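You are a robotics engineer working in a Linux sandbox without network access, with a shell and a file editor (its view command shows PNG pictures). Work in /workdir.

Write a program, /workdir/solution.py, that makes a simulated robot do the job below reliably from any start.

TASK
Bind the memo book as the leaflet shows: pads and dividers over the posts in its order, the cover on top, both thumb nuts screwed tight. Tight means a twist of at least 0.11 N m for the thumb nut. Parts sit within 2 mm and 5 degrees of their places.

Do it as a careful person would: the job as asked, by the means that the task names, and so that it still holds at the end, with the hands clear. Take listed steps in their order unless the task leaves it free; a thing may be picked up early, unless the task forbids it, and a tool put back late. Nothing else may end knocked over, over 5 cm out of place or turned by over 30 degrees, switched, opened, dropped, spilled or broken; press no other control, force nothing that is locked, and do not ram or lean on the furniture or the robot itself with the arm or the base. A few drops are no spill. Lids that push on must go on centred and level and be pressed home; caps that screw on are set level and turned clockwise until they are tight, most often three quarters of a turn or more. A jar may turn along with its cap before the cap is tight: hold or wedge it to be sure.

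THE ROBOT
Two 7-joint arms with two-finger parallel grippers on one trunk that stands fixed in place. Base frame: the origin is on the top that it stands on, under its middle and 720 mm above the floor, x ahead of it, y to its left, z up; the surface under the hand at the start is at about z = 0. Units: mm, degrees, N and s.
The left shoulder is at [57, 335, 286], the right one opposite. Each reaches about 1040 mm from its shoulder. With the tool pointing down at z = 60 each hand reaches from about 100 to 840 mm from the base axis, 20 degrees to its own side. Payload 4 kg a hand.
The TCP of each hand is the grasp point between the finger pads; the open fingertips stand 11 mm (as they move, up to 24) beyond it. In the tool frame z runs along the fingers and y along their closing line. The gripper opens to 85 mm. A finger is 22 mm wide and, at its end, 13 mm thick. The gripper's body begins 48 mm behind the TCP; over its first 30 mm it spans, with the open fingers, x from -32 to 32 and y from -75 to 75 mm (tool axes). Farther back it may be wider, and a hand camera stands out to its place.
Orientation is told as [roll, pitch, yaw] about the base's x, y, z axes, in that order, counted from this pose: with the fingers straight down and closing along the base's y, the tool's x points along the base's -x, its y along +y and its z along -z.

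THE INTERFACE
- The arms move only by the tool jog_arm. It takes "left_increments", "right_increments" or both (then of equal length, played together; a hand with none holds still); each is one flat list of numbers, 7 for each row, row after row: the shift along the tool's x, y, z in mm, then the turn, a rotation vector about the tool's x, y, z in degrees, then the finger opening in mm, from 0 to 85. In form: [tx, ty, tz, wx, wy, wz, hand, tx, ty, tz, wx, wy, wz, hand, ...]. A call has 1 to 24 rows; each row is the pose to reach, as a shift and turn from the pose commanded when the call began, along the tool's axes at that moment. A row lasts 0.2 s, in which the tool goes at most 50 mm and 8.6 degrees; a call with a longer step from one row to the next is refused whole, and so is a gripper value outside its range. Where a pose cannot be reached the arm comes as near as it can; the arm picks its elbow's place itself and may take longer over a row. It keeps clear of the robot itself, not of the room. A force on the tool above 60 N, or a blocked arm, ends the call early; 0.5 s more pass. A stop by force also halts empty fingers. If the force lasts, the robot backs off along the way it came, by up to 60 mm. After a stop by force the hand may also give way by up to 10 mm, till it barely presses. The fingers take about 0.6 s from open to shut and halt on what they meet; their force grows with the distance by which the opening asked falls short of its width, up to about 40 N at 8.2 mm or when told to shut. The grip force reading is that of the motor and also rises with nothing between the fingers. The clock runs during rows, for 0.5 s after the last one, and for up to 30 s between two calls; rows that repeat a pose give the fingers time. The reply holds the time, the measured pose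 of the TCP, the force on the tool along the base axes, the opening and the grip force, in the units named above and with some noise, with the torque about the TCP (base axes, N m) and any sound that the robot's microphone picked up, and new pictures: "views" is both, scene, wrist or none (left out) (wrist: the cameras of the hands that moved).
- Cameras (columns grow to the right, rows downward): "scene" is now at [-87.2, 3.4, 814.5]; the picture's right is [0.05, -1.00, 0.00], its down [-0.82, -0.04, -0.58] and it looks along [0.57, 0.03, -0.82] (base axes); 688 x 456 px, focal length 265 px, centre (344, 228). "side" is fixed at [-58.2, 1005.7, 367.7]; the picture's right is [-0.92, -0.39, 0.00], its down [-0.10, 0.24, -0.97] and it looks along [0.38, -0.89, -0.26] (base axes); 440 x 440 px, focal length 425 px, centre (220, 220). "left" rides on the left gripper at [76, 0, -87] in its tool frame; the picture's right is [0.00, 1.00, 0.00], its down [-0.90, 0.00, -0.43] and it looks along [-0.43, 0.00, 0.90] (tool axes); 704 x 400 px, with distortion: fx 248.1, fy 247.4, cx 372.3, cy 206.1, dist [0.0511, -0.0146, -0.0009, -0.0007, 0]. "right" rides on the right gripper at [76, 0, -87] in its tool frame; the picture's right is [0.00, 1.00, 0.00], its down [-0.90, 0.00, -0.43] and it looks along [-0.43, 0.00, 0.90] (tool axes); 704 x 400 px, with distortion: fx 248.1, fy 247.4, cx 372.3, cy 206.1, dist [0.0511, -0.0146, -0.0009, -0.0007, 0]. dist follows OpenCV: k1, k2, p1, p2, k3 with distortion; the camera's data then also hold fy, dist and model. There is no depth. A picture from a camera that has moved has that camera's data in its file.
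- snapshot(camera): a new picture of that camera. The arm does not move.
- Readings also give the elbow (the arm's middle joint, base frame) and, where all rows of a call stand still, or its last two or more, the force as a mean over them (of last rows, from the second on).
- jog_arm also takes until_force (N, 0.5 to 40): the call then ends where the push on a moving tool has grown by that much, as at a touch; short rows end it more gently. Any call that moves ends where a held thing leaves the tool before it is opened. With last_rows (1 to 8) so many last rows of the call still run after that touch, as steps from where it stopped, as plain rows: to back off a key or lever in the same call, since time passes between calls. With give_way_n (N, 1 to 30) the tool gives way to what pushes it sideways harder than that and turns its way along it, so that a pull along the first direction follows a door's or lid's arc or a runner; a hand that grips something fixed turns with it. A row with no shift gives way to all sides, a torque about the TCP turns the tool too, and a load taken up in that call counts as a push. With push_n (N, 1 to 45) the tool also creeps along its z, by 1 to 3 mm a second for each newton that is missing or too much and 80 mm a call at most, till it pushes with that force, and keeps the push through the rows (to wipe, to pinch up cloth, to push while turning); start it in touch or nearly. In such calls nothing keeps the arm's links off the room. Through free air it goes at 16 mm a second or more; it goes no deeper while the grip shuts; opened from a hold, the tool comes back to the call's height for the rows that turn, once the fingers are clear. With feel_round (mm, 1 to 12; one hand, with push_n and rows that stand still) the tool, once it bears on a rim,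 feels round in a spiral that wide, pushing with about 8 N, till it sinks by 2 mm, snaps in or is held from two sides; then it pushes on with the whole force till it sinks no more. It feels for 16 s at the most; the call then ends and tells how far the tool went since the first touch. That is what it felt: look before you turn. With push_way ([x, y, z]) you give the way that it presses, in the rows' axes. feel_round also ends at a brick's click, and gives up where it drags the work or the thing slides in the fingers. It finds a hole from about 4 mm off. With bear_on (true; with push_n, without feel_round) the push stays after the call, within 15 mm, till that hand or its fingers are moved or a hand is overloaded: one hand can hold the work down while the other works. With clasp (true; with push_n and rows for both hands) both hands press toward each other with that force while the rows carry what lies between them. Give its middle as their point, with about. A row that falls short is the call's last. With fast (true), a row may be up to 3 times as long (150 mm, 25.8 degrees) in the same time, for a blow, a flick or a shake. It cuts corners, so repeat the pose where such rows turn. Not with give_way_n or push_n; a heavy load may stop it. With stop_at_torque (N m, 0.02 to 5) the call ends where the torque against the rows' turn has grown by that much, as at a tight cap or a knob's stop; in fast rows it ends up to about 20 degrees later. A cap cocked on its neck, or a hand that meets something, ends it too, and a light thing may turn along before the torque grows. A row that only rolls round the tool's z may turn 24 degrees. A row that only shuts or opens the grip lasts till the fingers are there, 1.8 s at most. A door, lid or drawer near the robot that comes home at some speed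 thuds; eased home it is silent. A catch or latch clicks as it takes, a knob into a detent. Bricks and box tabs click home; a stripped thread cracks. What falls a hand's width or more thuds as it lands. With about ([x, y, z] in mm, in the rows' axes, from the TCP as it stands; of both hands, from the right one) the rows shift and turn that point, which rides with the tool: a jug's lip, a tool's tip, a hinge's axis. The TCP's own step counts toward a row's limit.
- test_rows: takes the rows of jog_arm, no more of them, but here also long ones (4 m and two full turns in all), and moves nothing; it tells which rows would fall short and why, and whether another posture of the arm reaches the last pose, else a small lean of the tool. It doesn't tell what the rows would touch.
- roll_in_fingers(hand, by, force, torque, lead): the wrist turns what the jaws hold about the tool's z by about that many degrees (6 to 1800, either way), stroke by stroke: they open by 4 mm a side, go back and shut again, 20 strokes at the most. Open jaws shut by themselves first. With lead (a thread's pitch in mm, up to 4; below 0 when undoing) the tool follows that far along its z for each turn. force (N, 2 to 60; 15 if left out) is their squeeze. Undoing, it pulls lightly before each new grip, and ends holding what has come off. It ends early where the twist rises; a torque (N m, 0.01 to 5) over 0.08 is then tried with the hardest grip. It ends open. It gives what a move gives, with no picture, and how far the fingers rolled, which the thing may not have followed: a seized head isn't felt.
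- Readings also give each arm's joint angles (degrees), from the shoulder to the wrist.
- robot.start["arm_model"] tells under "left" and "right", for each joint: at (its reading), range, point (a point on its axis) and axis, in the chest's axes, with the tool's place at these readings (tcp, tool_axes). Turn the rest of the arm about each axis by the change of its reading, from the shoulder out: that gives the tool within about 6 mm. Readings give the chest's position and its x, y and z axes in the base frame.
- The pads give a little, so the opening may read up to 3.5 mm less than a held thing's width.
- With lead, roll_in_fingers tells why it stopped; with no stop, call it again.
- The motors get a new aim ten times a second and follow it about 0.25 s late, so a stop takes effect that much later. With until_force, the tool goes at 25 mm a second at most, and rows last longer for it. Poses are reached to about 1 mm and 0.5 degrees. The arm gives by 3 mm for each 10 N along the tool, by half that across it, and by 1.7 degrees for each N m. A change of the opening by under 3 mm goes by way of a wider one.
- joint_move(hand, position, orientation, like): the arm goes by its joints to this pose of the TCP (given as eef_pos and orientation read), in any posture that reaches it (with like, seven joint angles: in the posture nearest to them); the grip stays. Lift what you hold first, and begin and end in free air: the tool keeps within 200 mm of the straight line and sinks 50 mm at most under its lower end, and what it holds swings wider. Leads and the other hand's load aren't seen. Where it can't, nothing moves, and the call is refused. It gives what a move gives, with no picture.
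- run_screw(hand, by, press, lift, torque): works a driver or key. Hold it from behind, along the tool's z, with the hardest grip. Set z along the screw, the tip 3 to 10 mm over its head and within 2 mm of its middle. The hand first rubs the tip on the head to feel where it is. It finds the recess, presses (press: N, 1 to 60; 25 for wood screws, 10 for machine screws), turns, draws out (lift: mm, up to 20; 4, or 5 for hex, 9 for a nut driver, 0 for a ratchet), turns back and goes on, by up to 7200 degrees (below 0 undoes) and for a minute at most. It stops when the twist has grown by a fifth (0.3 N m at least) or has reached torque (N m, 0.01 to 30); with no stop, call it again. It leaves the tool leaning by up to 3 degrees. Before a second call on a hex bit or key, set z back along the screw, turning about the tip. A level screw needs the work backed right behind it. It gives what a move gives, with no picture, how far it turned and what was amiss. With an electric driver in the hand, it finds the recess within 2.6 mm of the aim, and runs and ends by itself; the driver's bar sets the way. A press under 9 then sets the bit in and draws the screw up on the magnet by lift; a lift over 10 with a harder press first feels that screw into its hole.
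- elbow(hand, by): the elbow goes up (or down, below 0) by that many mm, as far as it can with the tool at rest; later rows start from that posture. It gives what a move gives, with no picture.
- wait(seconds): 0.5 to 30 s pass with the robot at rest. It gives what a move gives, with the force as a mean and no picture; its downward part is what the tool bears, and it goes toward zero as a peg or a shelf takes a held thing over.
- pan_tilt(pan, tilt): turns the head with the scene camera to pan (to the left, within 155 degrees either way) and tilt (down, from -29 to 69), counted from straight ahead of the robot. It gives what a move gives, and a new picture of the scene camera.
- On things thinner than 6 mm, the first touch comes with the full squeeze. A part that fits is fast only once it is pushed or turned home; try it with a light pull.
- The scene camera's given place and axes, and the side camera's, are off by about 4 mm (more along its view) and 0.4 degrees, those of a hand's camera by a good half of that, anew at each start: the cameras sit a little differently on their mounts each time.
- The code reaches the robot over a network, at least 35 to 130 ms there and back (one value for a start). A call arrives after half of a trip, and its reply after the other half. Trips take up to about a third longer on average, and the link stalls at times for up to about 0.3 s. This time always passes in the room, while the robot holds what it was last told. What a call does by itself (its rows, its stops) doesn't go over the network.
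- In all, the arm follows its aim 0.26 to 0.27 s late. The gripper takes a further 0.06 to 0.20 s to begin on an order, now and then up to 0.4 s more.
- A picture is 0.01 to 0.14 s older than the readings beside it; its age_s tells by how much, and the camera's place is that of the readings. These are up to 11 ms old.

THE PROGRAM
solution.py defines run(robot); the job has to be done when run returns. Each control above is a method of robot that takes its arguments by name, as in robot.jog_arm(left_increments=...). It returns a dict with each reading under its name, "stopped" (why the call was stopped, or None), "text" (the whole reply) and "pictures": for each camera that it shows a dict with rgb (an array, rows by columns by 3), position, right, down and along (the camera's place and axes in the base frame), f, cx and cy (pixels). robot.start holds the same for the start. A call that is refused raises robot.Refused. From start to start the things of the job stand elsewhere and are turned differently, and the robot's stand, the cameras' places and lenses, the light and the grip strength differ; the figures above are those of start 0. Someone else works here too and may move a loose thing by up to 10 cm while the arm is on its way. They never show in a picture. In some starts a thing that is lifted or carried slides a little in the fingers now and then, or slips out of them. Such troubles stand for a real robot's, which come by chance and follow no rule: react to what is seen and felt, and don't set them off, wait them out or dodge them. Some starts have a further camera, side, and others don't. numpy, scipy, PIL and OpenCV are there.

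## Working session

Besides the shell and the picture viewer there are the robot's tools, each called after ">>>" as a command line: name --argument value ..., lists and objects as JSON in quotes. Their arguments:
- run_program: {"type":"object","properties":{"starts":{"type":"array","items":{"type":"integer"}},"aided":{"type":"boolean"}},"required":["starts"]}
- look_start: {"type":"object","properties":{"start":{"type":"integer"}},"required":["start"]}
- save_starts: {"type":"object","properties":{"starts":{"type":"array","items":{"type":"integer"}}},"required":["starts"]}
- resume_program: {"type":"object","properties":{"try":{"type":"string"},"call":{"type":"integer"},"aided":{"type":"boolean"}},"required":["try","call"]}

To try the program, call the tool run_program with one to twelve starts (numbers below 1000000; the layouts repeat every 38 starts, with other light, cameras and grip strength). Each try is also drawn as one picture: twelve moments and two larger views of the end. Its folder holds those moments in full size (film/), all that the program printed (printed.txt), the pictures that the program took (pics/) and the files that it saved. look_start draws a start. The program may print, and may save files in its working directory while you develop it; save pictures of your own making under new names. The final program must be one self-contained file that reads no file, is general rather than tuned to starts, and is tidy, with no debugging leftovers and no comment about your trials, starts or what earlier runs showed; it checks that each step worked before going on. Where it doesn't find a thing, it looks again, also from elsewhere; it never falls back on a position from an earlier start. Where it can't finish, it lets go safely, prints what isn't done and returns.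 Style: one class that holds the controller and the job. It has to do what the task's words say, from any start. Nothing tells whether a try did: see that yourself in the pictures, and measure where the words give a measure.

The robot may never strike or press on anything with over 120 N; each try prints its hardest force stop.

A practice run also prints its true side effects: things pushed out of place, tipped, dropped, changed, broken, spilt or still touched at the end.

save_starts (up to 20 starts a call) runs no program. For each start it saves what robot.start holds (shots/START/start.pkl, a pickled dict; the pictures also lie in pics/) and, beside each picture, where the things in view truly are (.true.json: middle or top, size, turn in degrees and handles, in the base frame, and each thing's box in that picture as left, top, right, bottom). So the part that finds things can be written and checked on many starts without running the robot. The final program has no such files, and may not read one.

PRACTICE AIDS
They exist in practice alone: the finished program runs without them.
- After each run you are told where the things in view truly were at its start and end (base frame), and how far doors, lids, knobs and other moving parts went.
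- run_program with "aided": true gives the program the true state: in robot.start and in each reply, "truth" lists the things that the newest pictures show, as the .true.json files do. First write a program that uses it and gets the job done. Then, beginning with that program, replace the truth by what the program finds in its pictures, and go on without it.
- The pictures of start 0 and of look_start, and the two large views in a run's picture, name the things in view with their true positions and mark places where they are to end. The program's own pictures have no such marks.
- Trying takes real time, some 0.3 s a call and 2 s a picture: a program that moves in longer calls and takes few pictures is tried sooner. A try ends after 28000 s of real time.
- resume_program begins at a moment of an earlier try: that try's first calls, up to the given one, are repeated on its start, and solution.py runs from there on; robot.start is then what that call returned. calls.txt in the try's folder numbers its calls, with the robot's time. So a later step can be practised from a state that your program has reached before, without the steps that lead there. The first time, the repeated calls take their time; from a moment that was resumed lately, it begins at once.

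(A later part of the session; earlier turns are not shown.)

```bash
cd /workdir; cat dev/parts/m_motion.py
```

```text
class MemoBinder:
    """Holds the controller, what is known of the bench, and the job."""

    def __init__(self, robot):
        self.robot = robot
        self.state = robot.start
        self.arms = {hand: self.read_arm_model(hand) for hand in HANDS}
        self.mounts = {hand: inverse(self.pose(hand)) @ self.stated_camera(self.state["pictures"][hand]) for hand in HANDS}
        self.opening = dict.fromkeys(HANDS, 85.0)
        self.active = None
        self.book = self.bench = self.leaflet = None
        self.sheets, self.nuts, self.boards, self.close_views = {}, [], [], []
        self.held, self.last_places, self.misses = None, {}, []
        self.bound, self.started, self.tight = [], [], []

    # ---------------------------------------------------------------------------------------------------- readings

    def pose(self, hand):
        rotation = Rotation.from_euler("xyz", self.state[f"{hand}_orientation"], degrees=True).as_matrix()
        return frame(self.state[f"{hand}_eef_pos"], rotation @ TOOL_DOWN)

    def joints(self, hand):
        return np.array(self.state[f"{hand}_joint angles"], float)

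    def width(self, hand):
        return self.state[f"{hand}_gripper_width"]

    def force(self, hand):
        return np.array(self.state[f"{hand}_ft_force"], float)

    def read_arm_model(self, hand):
        told = self.state["arm_model"][hand]
        points = np.array(told["point"], float)
        chest = frame(self.state["chest position"], np.array(self.state["chest axes"], float).T)
        tool = frame(told["tcp"], Rotation.from_matrix(np.array(told["tool_axes"], float).T).as_matrix())
        return SimpleNamespace(points=points, axes=unit(np.array(told["axis"], float)), at=np.array(told["at"], float),
                               limits=np.array(told["range"], float), chest=chest, tool=tool,
                               shoulder=apply(chest, [*points[0, :2], points[1, 2]]),
                               upper_arm=np.linalg.norm(points[3] - points[1]),
                               forearm=np.linalg.norm(points[5] - points[3]),
                               hand_length=np.linalg.norm(tool[:3, 3] - points[5]))

    @staticmethod
    def stated_camera(picture):
        axes = np.array([picture["right"], picture["down"], picture["along"]], float).T
        return frame(picture["position"], Rotation.from_matrix(axes).as_matrix())

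    def view(self, camera):
        """The newest picture of a camera, with its place and lens."""
        if camera not in self.state["pictures"]:
            self.call("snapshot", camera=camera)
        picture = self.state["pictures"][camera]
        lens = np.array([[picture["f"], 0, picture["cx"]], [0, picture.get("fy", picture["f"]), picture["cy"]], [0, 0, 1]])
        view = SimpleNamespace(rgb=np.ascontiguousarray(picture["rgb"], np.uint8), lens=lens, camera=camera,
                               dist=np.array(picture.get("dist", np.zeros(5)), float),
                               tool=self.stated_camera(picture), mount=np.eye(4), opening=None)
        if camera in HANDS:
            view.tool, view.mount, view.opening = self.pose(camera), self.mounts[camera], self.width(camera)
        return prepare(view)

    # ------------------------------------------------------------------------------------------------------ moving

    def call(self, control, **arguments):
        """Uses a control and keeps its readings; a refusal counts as a stop."""
        try:
            reply = getattr(self.robot, control)(**arguments)
        except self.robot.Refused as refusal:
            return {"stopped": "refused", "text": str(refusal)}
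        self.state = reply if "left_eef_pos" in reply else {**self.state, "pictures": reply["pictures"]}
        return reply

    def rows(self, hand, poses):
        """Rows for a hand's poses; their rotation vectors run on past half a turn."""
        back, rows, last = inverse(self.pose(hand)), [], np.zeros(3)
        for step in (back @ pose for pose in poses):
            vector = turn_vector(step[:3, :3])
            last = min((vector, vector - 360 * unit(vector)), key=lambda option: np.linalg.norm(option - last))
            rows += [*step[:3, 3], *last, self.opening[hand]]
        return {f"{hand}_increments": [float(value) for value in rows]}

    def jog(self, hand, poses, opening=None, hold=0, look=False, **options):
        """Moves a hand through poses and tells whether it got to the last one."""
        if opening is not None:
            self.opening[hand] = float(np.clip(opening, 0, 85))
        poses = list(poses) + [poses[-1]] * hold
        for first in range(0, len(poses), 20):
            part = line(self.pose(hand), poses[first], 49, 8.5) + poses[first + 1:first + 20]
            pictures = {"views": "wrist"} if look and first + 20 >= len(poses) else {}
            reply = self.call("jog_arm", **self.rows(hand, part), **pictures, **options)
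            distance, angle = pose_gap(self.pose(hand), part[-1])
            if reply["stopped"] or distance > 8 or angle > 4:
                return False
        return True

    def move(self, hand, target, step=45.0, **options):
        return self.jog(hand, line(self.pose(hand), target, step), **options)

    def align(self, hand, target, **options):
        """Goes to a pose nearby and trims away what the arm falls short by."""
        for _ in range(3):
            if not self.move(hand, target, 20, hold=1, **options):
                return False
            distance, angle = pose_gap(self.pose(hand), target)
            if distance < 0.35 and angle < 0.25:
                break
        return True

    def creep(self, hand, target, force, slow=8.0):
        """Goes to a pose, slowly over the last part, and tells whether it got there without a touch."""
        start = self.pose(hand)
        way = target[:3, 3] - start[:3, 3]
        near = shifted(target, -unit(way) * slow)
        poses = line(start, near, 4.5) + line(near, target, 1.3) if np.linalg.norm(way) > slow + 2 else line(start, target, 1.3)
        return self.jog(hand, poses, until_force=force)

    def set_opening(self, hand, opening):
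        return self.jog(hand, [self.pose(hand)], opening=opening, hold=1)

    def raise_elbow(self, hand):
        """Brings an elbow that has swung aside back up."""
        upright = upright_posture(self.arms[hand], self.pose(hand))
        if upright is None or joint_room(self.arms[hand], upright) < 3:
            return
        elbows = [arm_state(self.arms[hand], joints)[1][3] for joints in (self.joints(hand), upright)]
        if np.linalg.norm(elbows[1] - elbows[0]) > 70 and abs(upright[6] - self.joints(hand)[6]) < 150:
            self.call("elbow", hand=hand, by=float(max(elbows[1][2] - elbows[0][2], 5) + 5))

    # ------------------------------------------------------------------------------------------- planning the ways

    def cards(self):
        """Boxes for the leaflet and the card beside it, with the room behind them."""
        leaflet, span = (self.bench @ frame((150, 0, 0)), 510) if self.leaflet is None else (self.leaflet, 424)
        return [box(leaflet @ CARD_LEAN @ frame((100, 0, 148)), (204, span, 302)),
                box(self.bench @ frame((198, 610, 0)) @ CARD_LEAN @ frame((100, 0, 160)), (204, 226, 324))]

    def tall_things(self):
        """Boxes for what even the arm's links can meet: the camera's mast, the walls and the cards."""
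        mast = box(frame((-45, 0, 450), turn([0, -8, 0])), (44, 44, 720))
        if self.bench is None:
            return [mast]
        return [mast, box(self.bench @ frame((540, 0, 400)), (200, 3000, 1600)),
                box(self.bench @ frame((0, -720, 400)), (3000, 200, 1600)), *self.cards()]

    def room(self):
        """Boxes for all that a hand keeps clear of on its ways."""
        beads = [] if self.bench is None else [box(self.bench @ frame((10, 570, 15)), (154, 104, 30))]
        return [*self.tall_things(), *beads, box(frame((0, 0, 25)), (86, 86, 50)), box(frame((0, 0, 85)), (144, 60, 60)),
                *[box(frame((*arm.shoulder[:2], 160)), (90, 90, 320)) for arm in self.arms.values()]]

    def rehearse(self, hand, poses, body):
        """Whether a way keeps the joints off their limits, and the hand and the links off the room."""
        arm, joints, room = self.arms[hand], self.joints(hand), self.room()
        if clearance(poses, body, room) < min(4.0, clearance(poses[:1], body, room) - 1):
            return False
        least, links = min(2.5, joint_room(arm, joints) - 0.3), []
        for pose in poses:
            joints = follow(arm, joints, pose)
            if joint_room(arm, joints) < least or joints[3] < 14:
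                return False
            links.append(link_spheres(arm, joints))
        return clearance([np.eye(4)], np.vstack(links), self.tall_things()) > min(
            5.0, clearance([np.eye(4)], links[0], self.tall_things()) - 1)

    def crossing(self, hand, start, goal, spin, via):
        """A way between two poses that turns the tool by spin and bends round the arm's own shoulder."""
        arm = self.arms[hand]
        (yaw, lean), goal_lean = yaw_and_lean(start), yaw_and_lean(goal)[1]
        corners = np.array([start[:3, 3], *via, goal[:3, 3]])
        along = np.r_[0, np.cumsum(np.linalg.norm(np.diff(corners, axis=0), axis=1) + 1e-6)]
        count = int(np.ceil(max(along[-1] / 44, np.hypot(spin, np.linalg.norm(goal_lean - lean)) / 7.8, 1)))
        nearest = min(230, *[np.linalg.norm((corner - arm.shoulder)[:2]) - 1 for corner in corners[[0, -1]]])
        poses = [start]
        for u in np.arange(1, count) / count:
            place = [np.interp(u * along[-1], along, corners[:, axis]) for axis in range(3)]
            pose = frame(place, turn(lean + (goal_lean - lean) * u) @ turn(UP * (yaw + spin * u)) @ TOOL_DOWN)
            outward = unit((pose[:3, 3] - arm.shoulder) * [1, 1, 0] + [1e-3, 0, 0])
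            while wrist_reach(arm, pose) < 262 or np.linalg.norm((pose[:3, 3] - arm.shoulder)[:2]) < nearest:
                pose = shifted(pose, outward * 4)
            poses += line(poses[-1], pose, 48, 8.4)
        return poses[1:] + line(poses[-1], goal, 48, 8.4)

    def ways(self, hand, goal, height, body):
        """Yields rehearsed ways that rise to a height, cross and come down."""
        arm, start = self.arms[hand], self.pose(hand)
        short = wrap(yaw_and_lean(goal)[0] - yaw_and_lean(start)[0])
        sweep = heading(goal[:3, 3] - arm.shoulder) - heading(start[:3, 3] - arm.shoulder)
        spins = [spin for spin in (short, short - 360 * np.sign(short))
                 if abs(self.joints(hand)[6] + arm.axes[6, 2] * (spin - sweep) * 0.75) < 185]
        for rise, detour in itertools.product((0, 70, 160), (False, True)):
            first, last = (shifted(pose, UP * max(0, height + rise - pose[2, 3])) for pose in (start, goal))
            via = [(270, *pose[1:3, 3]) for pose in (first, last)] if detour else []
            for spin in spins:
                poses = (line(start, first) if first[2, 3] > start[2, 3] else []) \
                    + self.crossing(hand, first, last, spin, via) + (line(last, goal) if last[2, 3] > goal[2, 3] else [])
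                if self.rehearse(hand, [start] + poses, body):
                    yield poses

    def robot_agrees(self, hand, poses):
        """Asks the robot whether it can follow a way; it knows its own body best."""
        picked = [poses[i] for i in np.unique(np.linspace(0, len(poses) - 1, 24).round().astype(int))]
        try:
            return "would fall short" not in self.robot.test_rows(**self.rows(hand, picked))["text"]
        except self.robot.Refused:
            return False

    def travel(self, hand, goal, height=105.0, load=np.zeros((0, 4)), opening=None, look=False):
        """Goes to a pose through free air."""
        body = np.vstack([hand_spheres(max(self.width(hand), opening or 0)), load])
        for poses in itertools.islice(self.ways(hand, goal, height, body), 5):
            if self.robot_agrees(hand, poses):
                return self.jog(hand, poses, opening=opening, hold=int(look), look=look)
        return False

    def reachable(self, hand, pose, opening=85.0):
        """Whether a hand can take a pose with its elbow up, clear of its limits and of the room."""
        arm = self.arms[hand]
        if not within_reach(arm, pose) or clearance([pose], hand_spheres(opening), self.room()) < 6:
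            return False
        joints = upright_posture(arm, pose)
        return joints is not None and joint_room(arm, joints) > 3 and abs(joints[6]) < 167 and joints[3] > 16 \
            and clearance([np.eye(4)], link_spheres(arm, joints), self.tall_things()) > 6

    def park(self, hand):
        """Takes a hand out of the other one's way, to its own side."""
        shoulder = self.arms[hand].shoulder
        y = SIDE[hand] * (300.0 if self.bench is None else max(300.0, SIDE[hand] * self.bench[1, 3] + 380))
        x = shoulder[0] + max(130.0, np.sqrt(max(0.0, 320 ** 2 - (y - shoulder[1]) ** 2)))
        if np.linalg.norm(self.pose(hand)[:3, 3] - [x, y, 260]) < 30:
            return
        self.raise_elbow(hand)
        outward = heading([x - shoulder[0], y - shoulder[1]])
        swing = wrap(yaw_and_lean(self.pose(hand))[0] - heading(self.pose(hand)[:3, 3] - shoulder) - 180)
        any(self.travel(hand, tool_pose((x, y, 260), outward + 180 + option), height=130) for option in (np.clip(swing, -120, 120), 0))

    def take_turn(self, hand):
        self.park("left" if hand == "right" else "right")
        self.raise_elbow(hand)
        self.active = hand

    def hands_by_reach(self, place):
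        """Both hands, first the one that works more easily at a place."""
        def effort(hand):
            return abs(np.linalg.norm((place - self.arms[hand].shoulder)[:2]) - 400) - 80 * (hand == self.active)
        return sorted(HANDS, key=effort)

    def viewpoints(self, hand, target, distance, shifts, yaw):
        """Yields sets of tool poses from which the hand's camera sees a point, those nearest to a yaw first."""
        ranked = sorted((abs(wrap(turned)) / 2.5 + extra + more, yaw + turned, pitch, far) for turned in range(0, 360, 30)
                        for pitch, extra in ((0, 0), (15, 20), (-18, 25), (30, 80)) for far, more in ((1, 0), (1.3, 35), (1.7, 110)))
        for _, yaw, pitch, far in ranked:
            aim = self.mounts[hand][:3, 3] + distance * far * (turn([0, -19, 0]) @ UP)
            poses = [tool_pose(target, yaw, pitch) @ frame(-aim + [0, shift * far, 0]) for shift in shifts]
            if all(pose[2, 3] > 85 and self.reachable(hand, pose) for pose in poses):
                yield sorted(poses, key=lambda pose: pose_gap(pose, self.pose(hand))[0])

    def look_at(self, hand, target, distance=200.0, shifts=(55.0, -55.0), yaw=None):
        """Pictures of a point from places side by side; none where the hand cannot get there."""
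        yaw = yaw_and_lean(self.pose(hand))[0] if yaw is None else yaw
        for poses in itertools.islice(self.viewpoints(hand, np.array(target, float), distance, shifts, yaw), 6):
            self.take_turn(hand)
            views = []
            for pose in poses:
                if not self.travel(hand, pose, opening=85, look=True):
                    break
                views.append(self.view(hand))
            if len(views) == len(poses):
                return views
        return []

    def look_with_either(self, target, *details, first=None):
        hands = sorted(self.hands_by_reach(np.array(target, float)), key=lambda hand: hand != first)
        return next(filter(None, (self.look_at(hand, target, *details) for hand in hands)), [])
```

```bash
cd /workdir; cat dev/parts/n_world.py dev/parts/o_pick.py
```

```text
    # ---------------------------------------------------------------------------------------- what is on the bench

    def stack_top(self):
        return BOOK_FACE + sum(SHEET_SIZE[name][2] for name in self.bound)

    def on_post(self, post, bottom):
        """The pose of a nut on a post, with its underside at a height."""
        return self.book @ frame((*HOLES[post], bottom - BOOK_FACE + NUT_HEIGHT / 2))

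    def on_posts(self, name, bottom):
        """The pose of a sheet on the posts, with its underside at a height."""
        return self.book @ frame((0, 0, bottom - BOOK_FACE + SHEET_SIZE[name][2] / 2))

    def book_boxes(self):
        """Boxes for the back cover with what is bound on it, its tabs and its nuts."""
        top = self.stack_top()
        tabs = [box(self.book @ frame((65.5, TAB_PLACE[name], top / 2 - BOOK_FACE)), (13, 18, top)) for name in self.bound if name in DIVIDERS]
        return [box(self.book @ frame((0, 0, top / 2 - BOOK_FACE)), (120, 58, top)), *tabs,
                *(box(self.on_post(post, top), (22, 22, 26)) for post in self.started)]

    def loose_things(self):
        return [*self.sheets.values(), *self.nuts]

    def solids(self, but=(), book=True):
        """Boxes for all that lies on the table."""
        posts = [box(self.book @ frame((*hole, POST_TOP / 2 - BOOK_FACE)), (5, 5, POST_TOP)) for hole in HOLES]
        things = [thing for thing in self.boards + self.loose_things() if not any(thing is other for other in but)]
        return jig_boxes(self.book) + (posts + self.book_boxes() if book else []) + [solid for thing in things for solid in boxes_of(thing)]

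    def off_the_bench(self, points):
        x, y, _ = np.moveaxis(apply(inverse(self.bench), points), -1, 0)
        return (x < -350) | (x > 440) | (y < -620) | (y > 515)

    def over_book(self, points, length=128, width=66):
        return (np.abs(apply(inverse(self.book), points)[..., :2]) < [length / 2, width / 2]).all(-1)

    def take_in(self, views, place, radius):
        """Updates what is known of the loose things and the boards round a place."""
        at_book = radius < 300 and self.over_book(place, 150, 110)
        centre = np.r_[place[:2], max(place[2], self.stack_top() + 4) if at_book else 15.0]
        names, cover = [name for name in SHEET_SIZE if name not in self.bound], self.cards() + self.book_boxes()

        def skip(points):
            return self.off_the_bench(points) | (self.over_book(points) & (not at_book))

        known = list(self.sheets.values())
        sightings = find_sheets(views, names, known, centre, radius, cover, skip)
        self.sheets = name_sheets(merge_sightings(known, sightings, views, centre, radius, cover), names)
        cover += [sheet_box(sheet) for sheet in self.sheets.values()]
        self.track_boards(views, centre, radius, cover)
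        self.track_nuts(views, centre, radius, cover, skip)

    def track_boards(self, views, centre, radius, cover):
        for name, size, yaw, count in (("rest", REST_SIZE, 0, 2), ("nut board", NUT_BOARD_SIZE, 90, 1)):
            known = [board for board in self.boards if board.name == name]
            for board in known:
                if box_distance(centre, box(board.pose, size)) < radius:
                    score, pose = fit_slab(views_of(views, board.pose[:3, 3], 4) or views, size, board.pose, cover)
                    board.pose = pose if score > 0.5 else board.pose
            if len(known) < count and radius > 300:
                around = (centre, radius) if name == "rest" else (apply(self.bench, [110, 0, 0]), 130)
                found = [pose for score, pose in find_slabs(views, size, yaw, *around, count, cover) if score > 0.35]
                self.boards += [SimpleNamespace(name=name, pose=pose) for pose in found
                                if all(pose_gap(pose, board.pose)[0] > 120 for board in known)]

    def track_nuts(self, views, centre, radius, cover, skip):
        def levels(foot):
            return {0.0, float(height_at(height_map(self.solids(but=self.nuts), foot, 2), foot))}

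        found = find_nuts(views, centre, radius, cover, skip, levels)
        for nut in self.nuts:
            place = nut.pose[:3, 3]
            if np.abs(place - centre)[:2].max() < radius - 20 and len(seen_values(views, place[None], lambda view: view.light, cover)):
                nut.score *= 0.6
        kept = [nut for nut in self.nuts if nut.score > 0.35 and all(pose_gap(nut.pose, new.pose)[0] > 18 for new in found)]
        self.nuts = sorted(kept + found, key=lambda nut: -nut.score)[:len(HOLES) - len(self.started)]

    # ---------------------------------------------------------------------------------------------- looking round

    def find_the_book(self):
        for pan in (0, -40, 40, None):
            book = find_book([self.view(camera) for camera in ("scene", *HANDS)])
            if book.score > 0.45:
                self.book, self.bench = book.pose, frame(book.pose[:3, 3] * [1, 1, 0])
                return
            if pan is not None:
                for hand in HANDS:
                    self.park(hand)
                self.call("pan_tilt", pan=pan, tilt=58)
        raise RuntimeError("the back cover with the posts was not found")

    def calibrate(self, hand, leeway):
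        """Measures the book and the camera's place on a hand together; tells whether that worked."""
        now = yaw_and_lean(self.pose(hand))[0]
        for yaws in ((90, -90), (180, 0), (135, -45)):
            views = [view for yaw in sorted(yaws, key=lambda yaw: abs(wrap(yaw - now)))
                     for view in self.look_at(hand, self.book[:3, 3] + UP * 10, 185, (65, -65), yaw)]
            if not views:
                return False
            fit = calibrate_on_book(views, self.book, leeway)
            if fit.score > 0.6:
                self.book, self.mounts[hand] = fit.book, fit.mount
                return True
        return False

    def read_leaflet(self):
        """Finds the leaflet and returns the pages in its order."""
        middle, evidence = apply(self.bench, [275, 0, 115]), 0
        for distance, yaw, aside in ((330, 0, 0), (400, 0, 60), (380, 30, -60), (380, -30, 0)):
            for view in self.look_with_either(middle + [0, aside, 0], distance, (0,), yaw):
                leaflet = find_leaflet(view, self.bench)
                if leaflet.score > 0.45:
                    self.leaflet, evidence = leaflet.pose, evidence + read_steps(view, leaflet.pose)
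                    if order_of(evidence):
                        return order_of(evidence)
        raise RuntimeError("the leaflet could not be read")

    def survey_views(self, hand):
        """Pictures from high up of a hand's half of the bench."""
        side = SIDE[hand]
        spots = (((150, 300), 0), ((-40, 30), 180 - 90 * side), ((-110, 300), 180))
        return [view for (x, y), yaw in spots for view in self.look_at(hand, apply(self.bench, [x, y * side, 0]), 360, (0,), yaw)]

    def all_found(self):
        return len(self.sheets) + len(self.bound) == len(SHEET_SIZE) and len(self.nuts) + len(self.started) == len(HOLES)

    def sweep(self, found):
        """Looks over the bench closely, part by part, till something is found."""
        spots = [(x, y * side) for side in (SIDE[self.active], -SIDE[self.active])
                 for x, y in ((-150, 70), (40, 110), (290, 330), (60, 360), (-170, 340))]
        for spot in spots:
            if found():
                return
            place = apply(self.bench, [*spot, 0])
            views = self.look_with_either(place, 290, (70, -70))
            if views:
                self.take_in(views, place, 220)

    def search(self, name):
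        """Looks for a thing round the place where it last was, then all over the bench."""
        place = self.last_places.get(name)
        for turned in () if place is None else (0, 90):
            views = self.look_with_either(place * [1, 1, 0], 290, (70, -70), yaw_and_lean(self.pose(self.active))[0] + turned)
            for centre in (place * [1, 1, 0], self.book[:3, 3]) if views else ():
                if self.wanted(name) is None and np.linalg.norm((centre - place)[:2]) < 250:
                    self.take_in(views, centre, 220)
            if self.wanted(name) is not None:
                return
        self.sweep(lambda: self.wanted(name) is not None)

    def wanted(self, name):
        if name == "nut":
            return max(self.nuts, key=lambda nut: (nut.upright, nut.views is self.close_views, nut.score), default=None)
        return self.sheets.get(name)

    def inspect(self, thing, grasp, turned):
        """Takes a close look at a thing and at what lies round it, with the hand that is to take it."""
        place = thing.pose[:3, 3]
        yaw = (heading(thing.pose[:3, 0]) if grasp is None else yaw_and_lean(grasp.tool)[0]) + turned
        self.close_views = self.look_with_either(place, 200, (55, -55), yaw, first=grasp and grasp.hand)
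        if self.close_views:
            self.take_in(self.close_views, place, 160)

    def measure_posts(self, view):
        """Follows the back cover, which has a little play in its jig."""
        posts = post_outline(self.stack_top() - BOOK_FACE)
        posts = posts[[not any(np.linalg.norm(point[:2] - HOLES[post]) < 9 for post in self.started) for point in posts]]
        pose = fit_outline([view], posts, self.book, (1, 1, 0, 0, 0, 0.5), (4, 2.5, 2.5))
        if support([view], posts, pose).rim > 0.55 and pose_gap(pose, self.book)[0] < 2.5:
            self.book = self.book @ step_pose(0.7 * step_between(self.book, pose))

    # ------------------------------------------------------------------------------------- choosing the next grasp

    def seat_for(self, name, grip, width, ground):
        """The lowest height to which the fingers can take a sheet on the posts."""
        seat = self.stack_top() + max(0.4, overhang(name, grip, width) + 0.7)
        tool = self.on_posts(name, seat) @ inverse(grip)
        return seat + max(0.0, -finger_room(ground, tool[None], (width, width + 10), 1)[0])

    def screwing_pose(self, hand, post, height):
        """The upright tool over a post, with the wrist in the middle of its range."""
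        place = apply(self.book, [*HOLES[post], height - BOOK_FACE])
        return tool_pose(place, heading(place - self.arms[hand].shoulder) + 180)

    def free_post(self):
        return next(post for post in range(len(HOLES)) if post not in self.started)

    def fits_book(self, hand, name, grip, width, ground, slack=0.0):
        """Whether a hand can bring a thing to its place in the book as it holds it."""
        if name == "nut":
            return tilt_of(grip[:3, 2]) < 3 + 2 * slack and self.reachable(hand, self.screwing_pose(hand, self.free_post(), 75), 40)
        low, high = (self.on_posts(name, bottom) @ inverse(grip) for bottom in (self.stack_top(), POST_TOP + 20))
        return within_reach(self.arms[hand], low) and abs(inverse(grip)[0, 3]) < 40 + 4 * slack and tilt_of(low[:3, 2]) < 24 + 2 * slack \
            and self.seat_for(name, grip, width, ground) < min(POST_TOP - 5.5, self.stack_top() + 9) + slack \
            and self.reachable(hand, low, width + 10) and self.reachable(hand, high, width)

    def ground_at_book(self, but=()):
        return height_map(self.solids(but, book=False), self.book[:3, 3])

    def grasps(self, thing, for_book, without=None, hands=HANDS):
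        """For each hand and each way round, the best grasp that it can reach; the cheapest first."""
        solids, at_book = self.solids((thing, without)), self.ground_at_book((thing, without))
        plans = (nut_grasps if thing.name == "nut" else sheet_grasps)(thing, height_map(solids, thing.pose[:3, 3]))
        for plan in plans:
            plan.cost += 2.5 * sum(same_grasp(plan.tool, miss) for miss in self.misses)
        plans.sort(key=lambda plan: plan.cost)
        options = []
        for hand, flip in itertools.product(hands, (np.eye(4), HALF_TURN)):
            best, yaw = None, yaw_and_lean(self.pose(hand))[0]
            for plan in itertools.islice((plan for plan in plans if within_reach(self.arms[hand], plan.tool)), 400):
                if best and plan.cost >= best.cost:
                    break
                grasp = SimpleNamespace(**{**vars(plan), "hand": hand, "tool": plan.tool @ flip, "grip": flip @ plan.grip})
                grasp.cost += abs(wrap(yaw_and_lean(grasp.tool)[0] - yaw)) / 400 + abs(level_pitch(grasp.grip) - setting_pitch(grasp.grip)) / 5
                if for_book and not self.fits_book(hand, thing.name, grasp.grip, grasp.width, at_book):
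                    grasp.cost += 3.5
                if (not best or grasp.cost < best.cost) and self.reachable(hand, grasp.tool, grasp.opening) \
                        and self.reachable(hand, grasp.tool @ HOVER) and clearance([grasp.tool], HAND_BODY, [TABLE, *solids]) > 5:
                    best = grasp
            if best:
                best.cost += 0.4 * self.hands_by_reach(thing.pose[:3, 3]).index(hand)
                options.append(best)
        return sorted(options, key=lambda grasp: grasp.cost)

    def best_push(self, sheet, for_book):
        """The shove after which a sheet is easiest to take, if a hand can give it."""
        solids, best = self.solids([sheet]), None
        pushes = sheet_pushes(sheet, height_map(solids + self.room(), sheet.pose[:3, 3], 170))
        for push in pushes:
            push.cost += 2.5 * sum(same_grasp(push.tool, miss) for miss in self.misses)
        for push in sorted(pushes, key=lambda push: push.cost):
            if best and push.cost >= best.cost:
                break
            for hand, flip in itertools.product(self.hands_by_reach(sheet.pose[:3, 3]), (np.eye(4), HALF_TURN)):
                poses = [push.tool @ flip, shifted(push.tool @ flip, push.shift), push.tool @ flip @ HOVER]
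                if all(self.reachable(hand, pose) for pose in poses) and clearance(poses, HAND_BODY, solids) > 5:
                    then = self.grasps(SimpleNamespace(name=sheet.name, pose=push.result), for_book, without=sheet)
                    if then and (not best or push.cost + then[0].cost < best.cost):
                        best = SimpleNamespace(**{**vars(push), "hand": hand, "tool": poses[0], "cost": push.cost + then[0].cost})
                    break
        return best

    def hinders_binding(self, thing):
        points = apply(thing.pose, face_points(thing.name, 0)) if thing.name != "nut" else corners_of(thing)
        return (self.over_book(points, 146, 62) | self.over_book(points, 50, 90)).any()

    def next_move(self, wanted):
        """What to do next: take the wanted thing, put another aside for its sake, or shove it to where it can be taken."""
        thing = next((other for other in self.loose_things() if self.hinders_binding(other)), wanted)
        for _ in range(4):
            above = [other for other in self.loose_things() if other is not thing and thing.name != "nut" and lies_on(other, thing)]
            thing = max(above, key=lambda other: other.pose[2, 3], default=thing)
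        move = SimpleNamespace(thing=thing, for_book=thing is wanted, grasps=self.grasps(thing, thing is wanted), push=None)
        cost = move.grasps[0].cost if move.grasps else 30.0
        for other in self.loose_things() if cost > 5.5 else ():
            if other is not thing and gap_between(other, thing) < 24 and (other.name == "nut" or not any(
                    lies_on(upper, other) for upper in self.loose_things() if upper is not other)):
                aside, then = self.grasps(other, False), self.grasps(thing, thing is wanted, without=other)
                if aside and then and max(aside[0].cost, then[0].cost) + 2 < cost:
                    move, cost = SimpleNamespace(thing=other, for_book=False, grasps=aside, push=None), max(aside[0].cost, then[0].cost)
        if cost > 6.5 and thing.name != "nut" and thing.views is self.close_views:
            push = self.best_push(thing, thing is wanted)
            if push and push.cost + 1 < cost:
                return SimpleNamespace(thing=thing, for_book=False, grasps=[], push=push)
        return move

    def prepare_move(self, name):
        """The next move toward binding a thing, once what it takes has been seen from close by."""
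        self.close_views, inspected = [], []
        for _ in range(12):
            if self.wanted(name) is None:
                self.search(name)
            if self.wanted(name) is None:
                raise RuntimeError(f"the {title(name)} was not found")
            self.last_places[name] = self.wanted(name).pose[:3, 3]
            move = self.next_move(self.wanted(name))
            again = inspected.count(move.thing.name)
            if move.thing.views is self.close_views and (move.thing.score > 0.7 and (move.grasps or move.push) or again > 1):
                return move
            self.inspect(move.thing, move.grasps[0] if move.grasps else None, 90 * again)
            inspected.append(move.thing.name)
        raise RuntimeError(f"the {title(name)} could not be seen clearly")

    # ---------------------------------------------------------------------------------- taking up and putting down

    def still_there(self, thing, view):
        """Checks in a last picture that a thing lies where it did, and refines its pose."""
        cover = self.cards() + self.book_boxes()
        if thing.name == "nut":
            fresh = fit_nut([view], thing.pose, cover)
            refined = fit_nut([view, *thing.views], fresh.pose, cover, (2.5,)).pose
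        else:
            fresh = fit_sheet([view], thing.name, [thing.pose], cover, (4, 4, 3, 3, 3, 3), (9, 5, 2.5, 2.5))
            refined = fit_outline([view, *thing.views], SHEET_OUTLINES[thing.name], fresh.pose, (3, 3, 4, 4, 4, 3), (4, 2.5),
                                  material_of(thing.name), cover)
        if fresh.score < 0.6 * thing.score or np.linalg.norm((fresh.pose - thing.pose)[:2, 3]) > 4:
            return False
        thing.pose = refined
        return True

    def reach_down(self, hand, tool, opening):
        """Lowers the fingers to a pose beside a thing and tells whether they got there without meeting anything."""
        if not self.align(hand, tool @ frame((0, 0, -32)), opening=opening):
            return False
        if self.creep(hand, tool, 3.5, 10):
            self.move(hand, tool, hold=1)
        return (inverse(tool) @ self.pose(hand))[2, 3] > -1.5

    def shove(self, sheet, push):
        self.take_turn(push.hand)
        self.misses.append(push.tool)
        if self.travel(push.hand, push.tool @ HOVER, opening=85, look=True) and self.still_there(sheet, self.view(push.hand)):
            if self.reach_down(push.hand, push.tool, 0):
                self.creep(push.hand, shifted(push.tool, push.shift), 6, 0)
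                self.move(push.hand, shifted(self.pose(push.hand), -3 * unit(push.shift)))
                sheet.pose = push.result
            self.move(push.hand, self.pose(push.hand) @ HOVER, 15)

    def pick(self, move):
        """Takes a thing up and tells whether it is in the hand then."""
        thing = move.thing
        for grasp in move.grasps:
            self.take_turn(grasp.hand)
            if self.travel(grasp.hand, grasp.tool @ HOVER, opening=85, look=True):
                break
        else:
            self.misses += [grasp.tool for grasp in move.grasps]
            return False
        hand = grasp.hand
        if not self.still_there(thing, self.view(hand)):
            return False
        grasp = next(iter(self.grasps(thing, move.for_book, hands=[hand])), None)
        if grasp is None or not self.travel(hand, grasp.tool @ HOVER, height=0):
            return False
        if self.reach_down(hand, grasp.tool, grasp.opening) and self.set_opening(hand, grasp.width - 9) \
                and -4 < self.width(hand) - width_of(thing.name) < 5:
            grip = inverse(self.pose(hand)) @ grasp.tool @ grasp.grip
            self.held = SimpleNamespace(hand=hand, name=thing.name, thing=thing, width=self.width(hand), grip=shifted(grip, [0, -grip[1, 3], 0]))
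            self.sheets.pop(thing.name, None)
            self.nuts = [nut for nut in self.nuts if nut is not thing]
            start = self.pose(hand)
            if self.creep(hand, shifted(start, UP * 20), 15, 0):
                self.move(hand, shifted(start, UP * 72), 15, hold=1, look=True)
            if self.still_held():
                return True
        else:
            self.set_opening(hand, grasp.opening)
            self.move(hand, self.pose(hand) @ HOVER, 15)
        self.misses.append(grasp.tool)
        return False

    def held_pose(self):
        return self.pose(self.held.hand) @ self.held.grip

    def held_bottom(self):
        """The height of the middle of the held thing's underside."""
        return self.held_pose()[2, 3] - (NUT_HEIGHT if self.held.name == "nut" else SHEET_SIZE[self.held.name][2]) / 2

    def still_held(self):
        """Feels whether the thing is still in the fingers, and looks how it sits there now."""
        held, view = self.held, self.view(self.held.hand)
        self.last_places[held.name] = self.held_pose()[:3, 3]
        if self.width(held.hand) < held.width - 4.5:
            self.held = None
            return False
        fit = fit_held(view, held.name, self.held_pose())
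        if fit.score > 0.5:
            held.grip = inverse(view.tool) @ fit.pose
        return True

    def carry(self, goal):
        """Takes the held thing to a tool pose, just over the posts' height; tells whether it got there."""
        held = self.held
        load = np.array([(*apply(held.grip, [x, 0, 0]), 30) for x in ((0,) if held.name == "nut" else (-40, 0, 45))])
        self.raise_elbow(held.hand)
        arrived = self.travel(held.hand, goal, POST_TOP + 8 + hanging_depth(held, self.pose(held.hand)), load, look=True)
        return self.still_held() and arrived

    def let_go(self):
        held, self.held = self.held, None
        self.set_opening(held.hand, held.width + 11)
        self.move(held.hand, self.pose(held.hand) @ frame((0, 0, -25)), 8)

    def free_places(self):
        """Yields tool poses that set the held thing on a bare part of the table from which it can be bound later."""
        held, here = self.held, self.pose(self.held.hand)
        ground = height_map(self.solids() + self.room(), self.bench[:3, 3], 540, 5.0)
        needed = grid(*(np.arange(-half, half + 1, 10) for half in ((40, 40) if held.name == "nut" else (70, 50))), [0])
        shoulders = [self.arms[hand].shoulder for hand in HANDS if self.reachable(hand, self.screwing_pose(hand, 0, 75), 40)]
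        spots = apply(self.bench, grid(np.arange(-260, 200, 20), np.arange(-460, 461, 20), [0]))
        spots = spots[[spot[0] > 130 and any(285 < np.linalg.norm((spot - shoulder)[:2]) < 680 for shoulder in shoulders) for spot in spots]]
        yaw, options = yaw_and_lean(here)[0], []
        for turned in range(-90, 90, 30):
            free = height_at(ground, spots[:, None] + needed @ turn(UP * (yaw + turned)).T, 10).max(1) == 0
            options += [(np.linalg.norm(spot - here[:3, 3]) + 0.5 * np.linalg.norm(spot - self.bench[:3, 3]) + abs(turned), turned, tuple(spot))
                        for spot in spots[free]]
        for _, turned, spot in sorted(options):
            tool = tool_pose((0, 0, 0), yaw + turned, setting_pitch(held.grip))
            tool = shifted(tool, spot - (tool @ held.grip)[:3, 3] * [1, 1, 0] + UP * hanging_depth(held, tool))
            if self.reachable(held.hand, tool, held.width + 11) and self.reachable(held.hand, shifted(tool, UP * 60), held.width):
                yield tool

    def set_down(self):
        """Lays the held thing on the table; where no free place can be reached, on what is under it."""
        held = self.held
        for tool in itertools.islice(self.free_places(), 0, 60, 10):
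            if self.carry(shifted(tool, UP * 60)) or self.held is None:
                break
        if self.held is None:
            return
        here = self.pose(held.hand)
        self.creep(held.hand, shifted(here, -UP * (here[2, 3] - hanging_depth(held, here) + 3)), 3, 11)
        place, along = self.held_pose()[:3, 3] * [1, 1, 0], heading(self.held_pose()[:3, 0])
        self.let_go()
        self.last_places[held.name] = place
        thing = SimpleNamespace(**{**vars(held.thing), "views": None, "upright": True})
        if held.name == "nut":
            thing.pose = frame(place + UP * NUT_HEIGHT / 2)
            self.nuts.append(thing)
        else:
            thing.pose = frame(place + UP * SHEET_SIZE[held.name][2] / 2, turn(UP * along))
            thing.fits = {material_of(held.name): SimpleNamespace(name=held.name, pose=thing.pose, score=thing.score)}
            self.sheets[held.name] = thing
```

```bash
cd /workdir; cat dev/parts/p_job.py; cat dev/trace.py; cat dev/world.py; ls dev dev/exp; nproc; free -g
```

```text
    # ----------------------------------------------------------------------------------------------------- binding

    def ready_for_book(self):
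        held = self.held
        return self.fits_book(held.hand, held.name, held.grip, held.width, self.ground_at_book(), slack=1.5)

    def slide_down(self, seat):
        """Lowers the held sheet over the posts, easing it sideways where it rubs; tells whether it is on them."""
        hand = self.held.hand
        for _ in range(3):
            before = self.held_bottom()
            if before > POST_TOP - 5:
                self.creep(hand, shifted(self.pose(hand), UP * (max(seat, POST_TOP - 7) - before)), 4.5, 20)
            if self.held_bottom() < POST_TOP - 5:
                self.creep(hand, shifted(self.pose(hand), UP * (seat - self.held_bottom())), 4.5, 4)
            if self.held_bottom() < seat + 1.5 or self.held_bottom() > before - 0.7:
                break
            self.move(hand, shifted(self.pose(hand), np.clip(0.25 * self.force(hand), -0.7, 0.7) * [1, 1, 0]))
        return self.held_bottom() < max(seat + 1.5, POST_TOP - 7)

    def thread(self):
        """Puts the held sheet over the posts and tells whether it lies in its place then."""
        held = self.held

        def tool_at(bottom):
            return self.on_posts(held.name, bottom) @ inverse(held.grip)

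        for x, y in ((0, 0), (0, 0), (1.6, 0), (-1.6, 0), (0, 1.6), (0, -1.6)):
            if not self.carry(tool_at(POST_TOP + 20)) or not self.ready_for_book():
                break
            self.align(held.hand, shifted(tool_at(POST_TOP + 3.5), [x, y, 0]))
            if self.slide_down(self.seat_for(held.name, held.grip, held.width, self.ground_at_book())):
                self.let_go()
                break
            self.move(held.hand, shifted(self.pose(held.hand), UP * 15), 5)
        if self.held is not None:
            self.set_down()
            return False
        return self.over_book(self.last_places[held.name], 200, 140) and self.lies_bound(held.hand, held.name)

    def look_at_book(self, hand):
        yaw = 90 if np.sin(np.radians(yaw_and_lean(self.pose(hand))[0])) > 0 else -90
        return self.look_at(hand, self.book[:3, 3] + UP * self.stack_top(), 185, (0,), yaw)

    def feel_height(self, hand, spot, expected, force):
        """Presses the shut fingertips on a spot of the book and tells how high that lies."""
        self.set_opening(hand, 0)
        place, yaw = apply(self.book, [*spot, 0]) * [1, 1, 0], yaw_and_lean(self.pose(hand))[0]
        for turned, pitch in itertools.product((0, 180), (0, 12, -12)):
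            tool = tool_pose(place + UP * (expected + 11 * abs(np.sin(np.radians(pitch)))), yaw + turned, pitch) @ frame((0, 0, -fingertip(0)))
            above = shifted(tool, UP * (POST_TOP + 18 - expected))
            if self.reachable(hand, tool, 0) and self.travel(hand, above):
                self.align(hand, above)
                self.creep(hand, shifted(tool, -UP * 4), force, 12)
                height = expected + self.pose(hand)[2, 3] - tool[2, 3]
                self.move(hand, above, 15)
                return height
        return np.inf

    def lies_bound(self, hand, name):
        """Checks that a sheet lies flat on the stack with both posts through it, and presses it home if it hangs high."""
        home, height = self.on_posts(name, self.stack_top()), SHEET_SIZE[name][2]
        for pressed in (False, True):
            views = self.look_at_book(hand)
            if not views:
                return False
            fit = fit_sheet(views, name, [shifted(home, UP * z) for z in (0, 6, 14)], (), (2, 2, 5, 4, 4, 2), (9, 5, 2.5, 2.5))
            off = step_between(home, fit.pose)
            if fit.score < 0.45 or np.linalg.norm(off[:2]) > 3.5 or abs(off[5]) > 4:
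                return False
            if pressed or off[2] < 2 and np.linalg.norm(off[3:5]) < 3:
                break
            if self.feel_height(hand, (0, HOLES[0, 1] - 4), self.stack_top() + height, 10) > self.stack_top() + height + 2:
                return False
        self.bound.append(name)
        self.measure_posts(views[0])
        return True

    def start_nut(self):
        """Sets the held nut level on a free post and turns it on; tells whether it stays there."""
        held, post = self.held, self.free_post()

        def tool_at(bottom):
            tool = self.screwing_pose(held.hand, post, 0)
            return shifted(tool, (self.on_post(post, bottom) - tool @ held.grip)[:3, 3])

        for x, y in ((0, 0), (0, 0), (1.3, 0), (-1.3, 0), (0, 1.3), (0, -1.3)):
            if not self.carry(tool_at(POST_TOP + 16)):
                break
            self.align(held.hand, shifted(tool_at(POST_TOP + 3), [x, y, 0]))
            self.creep(held.hand, shifted(self.pose(held.hand), -UP * 11), 3, 20)
            self.jog(held.hand, [self.pose(held.hand)], hold=5, push_n=4)
            if self.width(held.hand) > held.width - 4.5 and self.held_bottom() < POST_TOP - 1.8:
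                self.held = None
                self.roll(held.hand, 360)
                return self.sits_on_post(held.hand, post)
            self.move(held.hand, shifted(self.pose(held.hand), UP * 15), 5)
        if self.held is not None:
            self.set_down()
        return False

    def roll(self, hand, by):
        """Turns the nut between a hand's fingers clockwise and tells whether it took the full twist."""
        reply = self.call("roll_in_fingers", hand=hand, by=by, force=15, torque=TIGHTEN_TO, lead=THREAD_PITCH)
        self.opening[hand] = 34.0
        return "rose to the torque" in (reply["stopped"] or "")

    def sits_on_post(self, hand, post):
        self.move(hand, shifted(self.pose(hand), UP * 30), 10)
        views, home = self.look_at_book(hand), self.on_post(post, self.stack_top() + 2)
        if not views:
            return False
        pose = fit_outline(views, NUT_OUTLINE, home, (1.5, 1.5, 3, 0, 0, 0), (7, 4, 2.5), "brass")
        if support(views, NUT_OUTLINE, pose, "brass").rim < 0.5 or pose_gap(pose, home)[0] > 6:
            return False
        self.started.append(post)
        return True

    def tighten(self, hand, post):
        """Turns a nut till it takes the full twist twice over and bears on the cover."""
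        height, took = self.stack_top() + 4 + fingertip(2 * NUT_RADIUS), 0
        if not self.travel(hand, self.screwing_pose(hand, post, height + 28), opening=34):
            return False
        for call in range(7):
            self.align(hand, self.screwing_pose(hand, post, height + max(0.0, 3 - 1.6 * call) * (not took)))
            took = took + 1 if self.roll(hand, 60 if took else 720) else 0
            if took == 2:
                break
        self.move(hand, shifted(self.pose(hand), UP * 30), 10)
        top = self.stack_top() + NUT_HEIGHT
        return took == 2 and self.feel_height(hand, HOLES[post], top, 3) < top + 1.5

    def bring(self, name, fit_on):
        """Fetches a thing, clearing the way to it, till fit_on has put it in its place."""
        for _ in range(14):
            move = self.prepare_move(name)
            if move.push:
                self.shove(move.thing, move.push)
            elif self.pick(move):
                if not (move.for_book and self.ready_for_book()):
                    self.set_down()
                elif fit_on():
                    return
        raise RuntimeError(f"the {title(name)} could not be put on")

    # ----------------------------------------------------------------------------------------------------- the job

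    def get_to_know_the_bench(self):
        """Finds the book, the leaflet and the parts, and returns the sheets in the order in which they go on."""
        self.find_the_book()
        views, order, measured = [], None, False
        for hand in self.hands_by_reach(self.book[:3, 3])[::-1]:
            measured |= self.calibrate(hand, (0.7, 0.7, 0, 0, 0, 0.5) if measured else (9, 9, 0, 0, 0, 3))
            order = order or self.read_leaflet()
            views += self.survey_views(hand)
        if not measured:
            raise RuntimeError("the posts could not be measured")
        self.take_in(views, self.bench[:3, 3], 480)
        self.sweep(self.all_found)
        return [*order, "cover"]

    def bind_book(self):
        for name in self.get_to_know_the_bench():
            self.bring(name, self.thread)
        for _ in HOLES:
            self.bring("nut", self.start_nut)
            if self.tighten(self.active, self.started[-1]):
                self.tight.append(self.started[-1])

    def run(self):
        trouble = "a nut did not come tight"
        try:
            self.bind_book()
        except RuntimeError as error:
            trouble = str(error)
        if self.held is not None:
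            self.set_down()
        for hand in HANDS:
            self.park(hand)
        left = [title(name) for name in SHEET_SIZE if name not in self.bound] + ["thumb nut"] * (len(HOLES) - len(self.tight))
        print(f"Not done: {trouble}. Still to be bound or tightened: {', '.join(left)}." if left
              else f"The book is bound in the leaflet's order, and both nuts took {TIGHTEN_TO} N m.")


def run(robot):
    MemoBinder(robot).run()


# ======================= development tracing =======================
import os, re, sys, time, pickle, traceback, functools
_log = open('log.txt', 'w', buffering=1); _depth = [0]; _views = []; _B = [None]; _truth = {}
np.set_printoptions(linewidth=200, suppress=True)
def L(*a): print(f"{_B[0].state['t']:6.1f} " + ' ' * _depth[0], *a, file=_log)
def _p(P): return f"({P[0,3]:.1f},{P[1,3]:.1f},{P[2,3]:.1f} y{heading(P[:3,0]):.0f} t{tilt_of(P[:3,2]):.1f})"
def _t(P):
    y, l = yaw_and_lean(P); return f"<{P[0,3]:.1f},{P[1,3]:.1f},{P[2,3]:.1f} y{y:.0f} t{np.linalg.norm(l):.0f}>"
def _kind(n): return {'cover': 'front cover', 'nut': 'thumb nut'}.get(n) or ('punched note pad' if n in PADS else 'tab divider')
def _err(n, P):
    c = [t for t in _truth.get('now', []) if t['name'] == _kind(n)]
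    if not c: return ''
    q = apply(P, [6.5 if n in DIVIDERS else 0, 0, 0]); t = min(c, key=lambda t: np.linalg.norm(q - t['centre']))
    return f" err{(q - t['centre']).round(1)}y{0 if n == 'nut' else wrap(heading(P[:3,0]) - t['yaw']):.0f}t{tilt_of(P[:3,2]) - t['tilt']:.0f}"
def _s(x):
    if isinstance(x, np.ndarray): return _t(x) if x.shape == (4, 4) else str(x.round(1)) if x.size < 8 else 'arr'
    if isinstance(x, float): return f'{x:.1f}'
    if isinstance(x, SimpleNamespace):
        if hasattr(x, 'rgb'): return 'view'
        if hasattr(x, 'grasps'): return f"move[{x.thing.name}{_p(x.thing.pose)} s{x.thing.score:.2f} book={x.for_book} {[g.hand[0] + f'{g.cost:.1f}' for g in x.grasps]} {_s(x.push or (x.grasps[0] if x.grasps else ''))}]"
        if hasattr(x, 'bite'): return f"grasp[{x.hand[0]}{_t(x.tool)} c{x.cost:.1f} u{inverse(x.grip)[0,3]:.0f} p{level_pitch(x.grip):.0f} r{np.degrees(np.arcsin(x.grip[1,2])):.0f} o{x.opening:.0f} b{x.bite:.1f}]"
        if hasattr(x, 'shift'): return f"push[{x.hand[0]}{_t(x.tool)} c{x.cost:.1f} by{x.shift.round()} to{_p(x.result)}]"
        if hasattr(x, 'pose'): return f"{getattr(x, 'name', '')}{_p(x.pose)} s{getattr(x, 'score', 0):.2f}"
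        return 'ns'
    if isinstance(x, list): return f'{len(x)}items' if x and not isinstance(x[0], str) else str(x)
    return getattr(x, '__name__', None) or str(x)
def _trace(name, enter=True, after=None, quiet=None):
    f = getattr(MemoBinder, name)
    def g(self, *a, **k):
        if enter: L(name, *[_s(x) for x in a]); _depth[0] += 1
        try: r = f(self, *a, **k)
        finally: _depth[0] -= enter
        if not (quiet and quiet(r)): L('=' + name, *([] if enter else [_s(x) for x in a]), '->', _s(r), after(self, *a) if after else '')
        return r
    g.__name__ = name; setattr(MemoBinder, name, g)
def _hand(b, h=None, *a):
    h = h if isinstance(h, str) else b.active
    return f"{_t(b.pose(h))} F{b.force(h)} w{b.width(h)}"
def _world(b, views, place, radius):
    return ' '.join(f"{t.name}{_p(t.pose)}s{t.score:.2f}{_err(t.name, t.pose) if radius < 300 else ''}" for t in b.loose_things() + (b.boards if radius > 300 else []) if setattr(t, 'score', getattr(t, 'score', 0)) or radius > 300 or t.views is views) + (f" missing {[n for n in SHEET_SIZE if n not in b.sheets and n not in b.bound]} nuts{len(b.nuts)}" if not b.all_found() else '')
for n in ('bring', 'search', 'sweep', 'pick', 'shove', 'thread', 'set_down', 'start_nut', 'tighten', 'lies_bound'): _trace(n, quiet=lambda r: r is None)
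_trace('calibrate', False, lambda b, h, l: f"{_p(b.book)} mount{b.mounts[h][:3,3].round(1)}")
_trace('read_leaflet', False, lambda b: _p(b.leaflet))
_trace('take_in', False, _world)
_trace('reach_down', False, _hand); _trace('creep', False, _hand); _trace('set_opening', False, _hand); _trace('roll', False, _hand)
_trace('still_there', False, lambda b, t, v: _err(t.name, t.pose))
_trace('still_held', False, lambda b: f"grip{b.held.grip[:3,3].round(1)} p{level_pitch(b.held.grip):.1f} r{np.degrees(np.arcsin(b.held.grip[1,2])):.1f} fit{_fit[0]:.2f}{_err(b.held.name, b.held_pose())}" if b.held else _hand(b))
_trace('slide_down', False, lambda b, s: f"bottom {b.held_bottom():.1f}")
_trace('feel_height', False); _trace('sits_on_post', False); _trace('measure_posts', False, lambda b, v: _p(b.book))
_trace('ready_for_book', False, quiet=lambda r: r)
_trace('travel', False, lambda b, h, *a: f"{_hand(b, h)} q{b.joints(h).round()}", quiet=lambda r: r)
_trace('look_at', False, quiet=lambda r: r)
_fit = [0]; _fh = fit_held
def fit_held(*a):
    r = _fh(*a); _fit[0] = r.score; return r
_fs = fit_sheet
def fit_sheet(*a, **k):
    r = _fs(*a, **k)
    if sys._getframe(1).f_code.co_name in ('lies_bound', 'still_there'): L(' fit', _s(r), _err(r.name, r.pose))
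    return r
_call = MemoBinder.call
def _call2(self, control, **k):
    r = _call(self, control, **k); _truth['calls'] = _truth.get('calls', 0) + 1
    if r.get('truth'): _truth['now'] = r['truth']
    if r['stopped'] and 'changed by as much' not in r['stopped']: L('!', control, r['stopped'][:150], r['text'][:150] if r['stopped'] == 'refused' else '', r.get('fingers rolled', ''))
    for key in r:
        if 'sound' in key or 'heard' in key: L('!!', key, r[key])
    return r
MemoBinder.call = _call2
_ra = MemoBinder.robot_agrees
def _ra2(self, hand, poses):
    picked = [poses[i] for i in np.unique(np.linspace(0, len(poses) - 1, 24).round().astype(int))]
    try: t = self.robot.test_rows(**self.rows(hand, picked))["text"]
    except self.robot.Refused as e: t = 'would fall short ' + str(e)
    if 'would fall short' in t: L('disagree', _t(self.pose(hand)), _t(poses[-1]), t[:170])
    return 'would fall short' not in t
MemoBinder.robot_agrees = _ra2
_vw = MemoBinder.view
def _vw2(self, camera):
    v = _vw(self, camera)
    _views.append(dict(t=self.state['t'], by=sys._getframe(1).f_code.co_name, png=cv2.imencode('.png', v.rgb)[1], truth=self.state.get('truth'),
                       held=self.held and (self.held.name, self.held.grip.copy()), book=self.book, bound=list(self.bound),
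                       **{k: getattr(v, k) for k in ('lens', 'camera', 'dist', 'tool', 'mount', 'opening')}))
    return v
MemoBinder.view = _vw2
_worlds = []; _nm = MemoBinder.next_move
def _nm2(self, wanted):
    strip = lambda t: SimpleNamespace(**{k: v for k, v in vars(t).items() if k not in ('views', 'fits')})
    _worlds.append(dict(t=self.state['t'], wanted=wanted.name, sheets={n: strip(t) for n, t in self.sheets.items()}, nuts=[strip(t) for t in self.nuts], boards=[strip(t) for t in self.boards],
                        state={k: v for k, v in self.state.items() if k not in ('pictures', 'truth')},
                        **{k: pickle.loads(pickle.dumps(getattr(self, k))) for k in ('book', 'bench', 'leaflet', 'bound', 'started', 'misses', 'arms', 'mounts', 'active')}))
    t0 = time.process_time(); r = _nm(self, wanted); L('next', _s(r), f'{time.process_time() - t0:.1f}s'); return r
MemoBinder.next_move = _nm2
def run(robot):
    t0 = time.time(); b = _B[0] = MemoBinder(robot)
    try: b.run()
    except Exception: L(traceback.format_exc()); print(traceback.format_exc()[-400:])
    finally:
        L(f"END bound {len(b.bound)} tight {len(b.tight)} real {time.time() - t0:.0f} cpu {time.process_time():.0f} pics {len(_views)}")
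        pickle.dump((_views, _worlds), open('trace.pkl', 'wb'))
import sys,pickle,time; sys.path.insert(0,'/workdir/dev')
import glob
src=''.join(open(f).read() for f in sorted(glob.glob('/workdir/dev/parts/*.py')))
exec(compile(src,'sol','exec'))
tr=open('/workdir/dev/trace.py').read(); exec(tr[tr.index('def _p('):tr.index('def _trace(')]); _truth={}
np.set_printoptions(linewidth=200, suppress=True)
def load_trace(run): return pickle.load(open(f'/workdir/runs/{run}/trace.pkl','rb'))
def binder(w):
    b=MemoBinder.__new__(MemoBinder); vars(b).update({k:v for k,v in w.items() if k not in('t','wanted')}); b.close_views=[]; b.held=None; b.opening=dict(left=85,right=85); b.last_places={}
    for t in b.loose_things(): t.views=b.close_views
    return b
def as_view(d):
    return prepare(SimpleNamespace(rgb=cv2.imdecode(d['png'],1),**{k:d[k] for k in('lens','camera','dist','tool','mount','opening','t','by','truth','held')}))
def save(name,rgb,scale=1):
    if scale!=1: rgb=cv2.resize(rgb,None,fx=scale,fy=scale,interpolation=cv2.INTER_CUBIC)
    cv2.imwrite(f'/workdir/v/{name}.png',rgb[...,::-1] if rgb.ndim==3 else rgb)
def draw(im,view,outline,pose,col=(0,0,255),sc=1):
    for p in project(view,apply(pose,outline[:,:3])): cv2.circle(im,(int(round((p[0]*sc+(sc-1)/2)*16)),int(round((p[1]*sc+(sc-1)/2)*16))),12,col,-1,cv2.LINE_AA,4)
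dev:
__pycache__
ba1.py
ba2.py
ba3.py
collect.py
common.py
data
data.py
diag.py
exp
kin.py
lib.py
mem.sh
mk.sh
mont.py
ortho.py
parts
t1.py
t10.py
t11.py
t12.py
t2.py
t3.py
t4.py
t5.py
t6.py
t7.py
t8.py
t9.py
trace.py
world.py
x.sh
x1.py
x2.py
x3.py
x4.py
xbase.py

dev/exp:
base.py
flat.py
flat2.py
flat3.py
2
               total        used        free      shared  buff/cache   available
Mem:               3           0           3           0           0           3
Swap:              0           0           0
```

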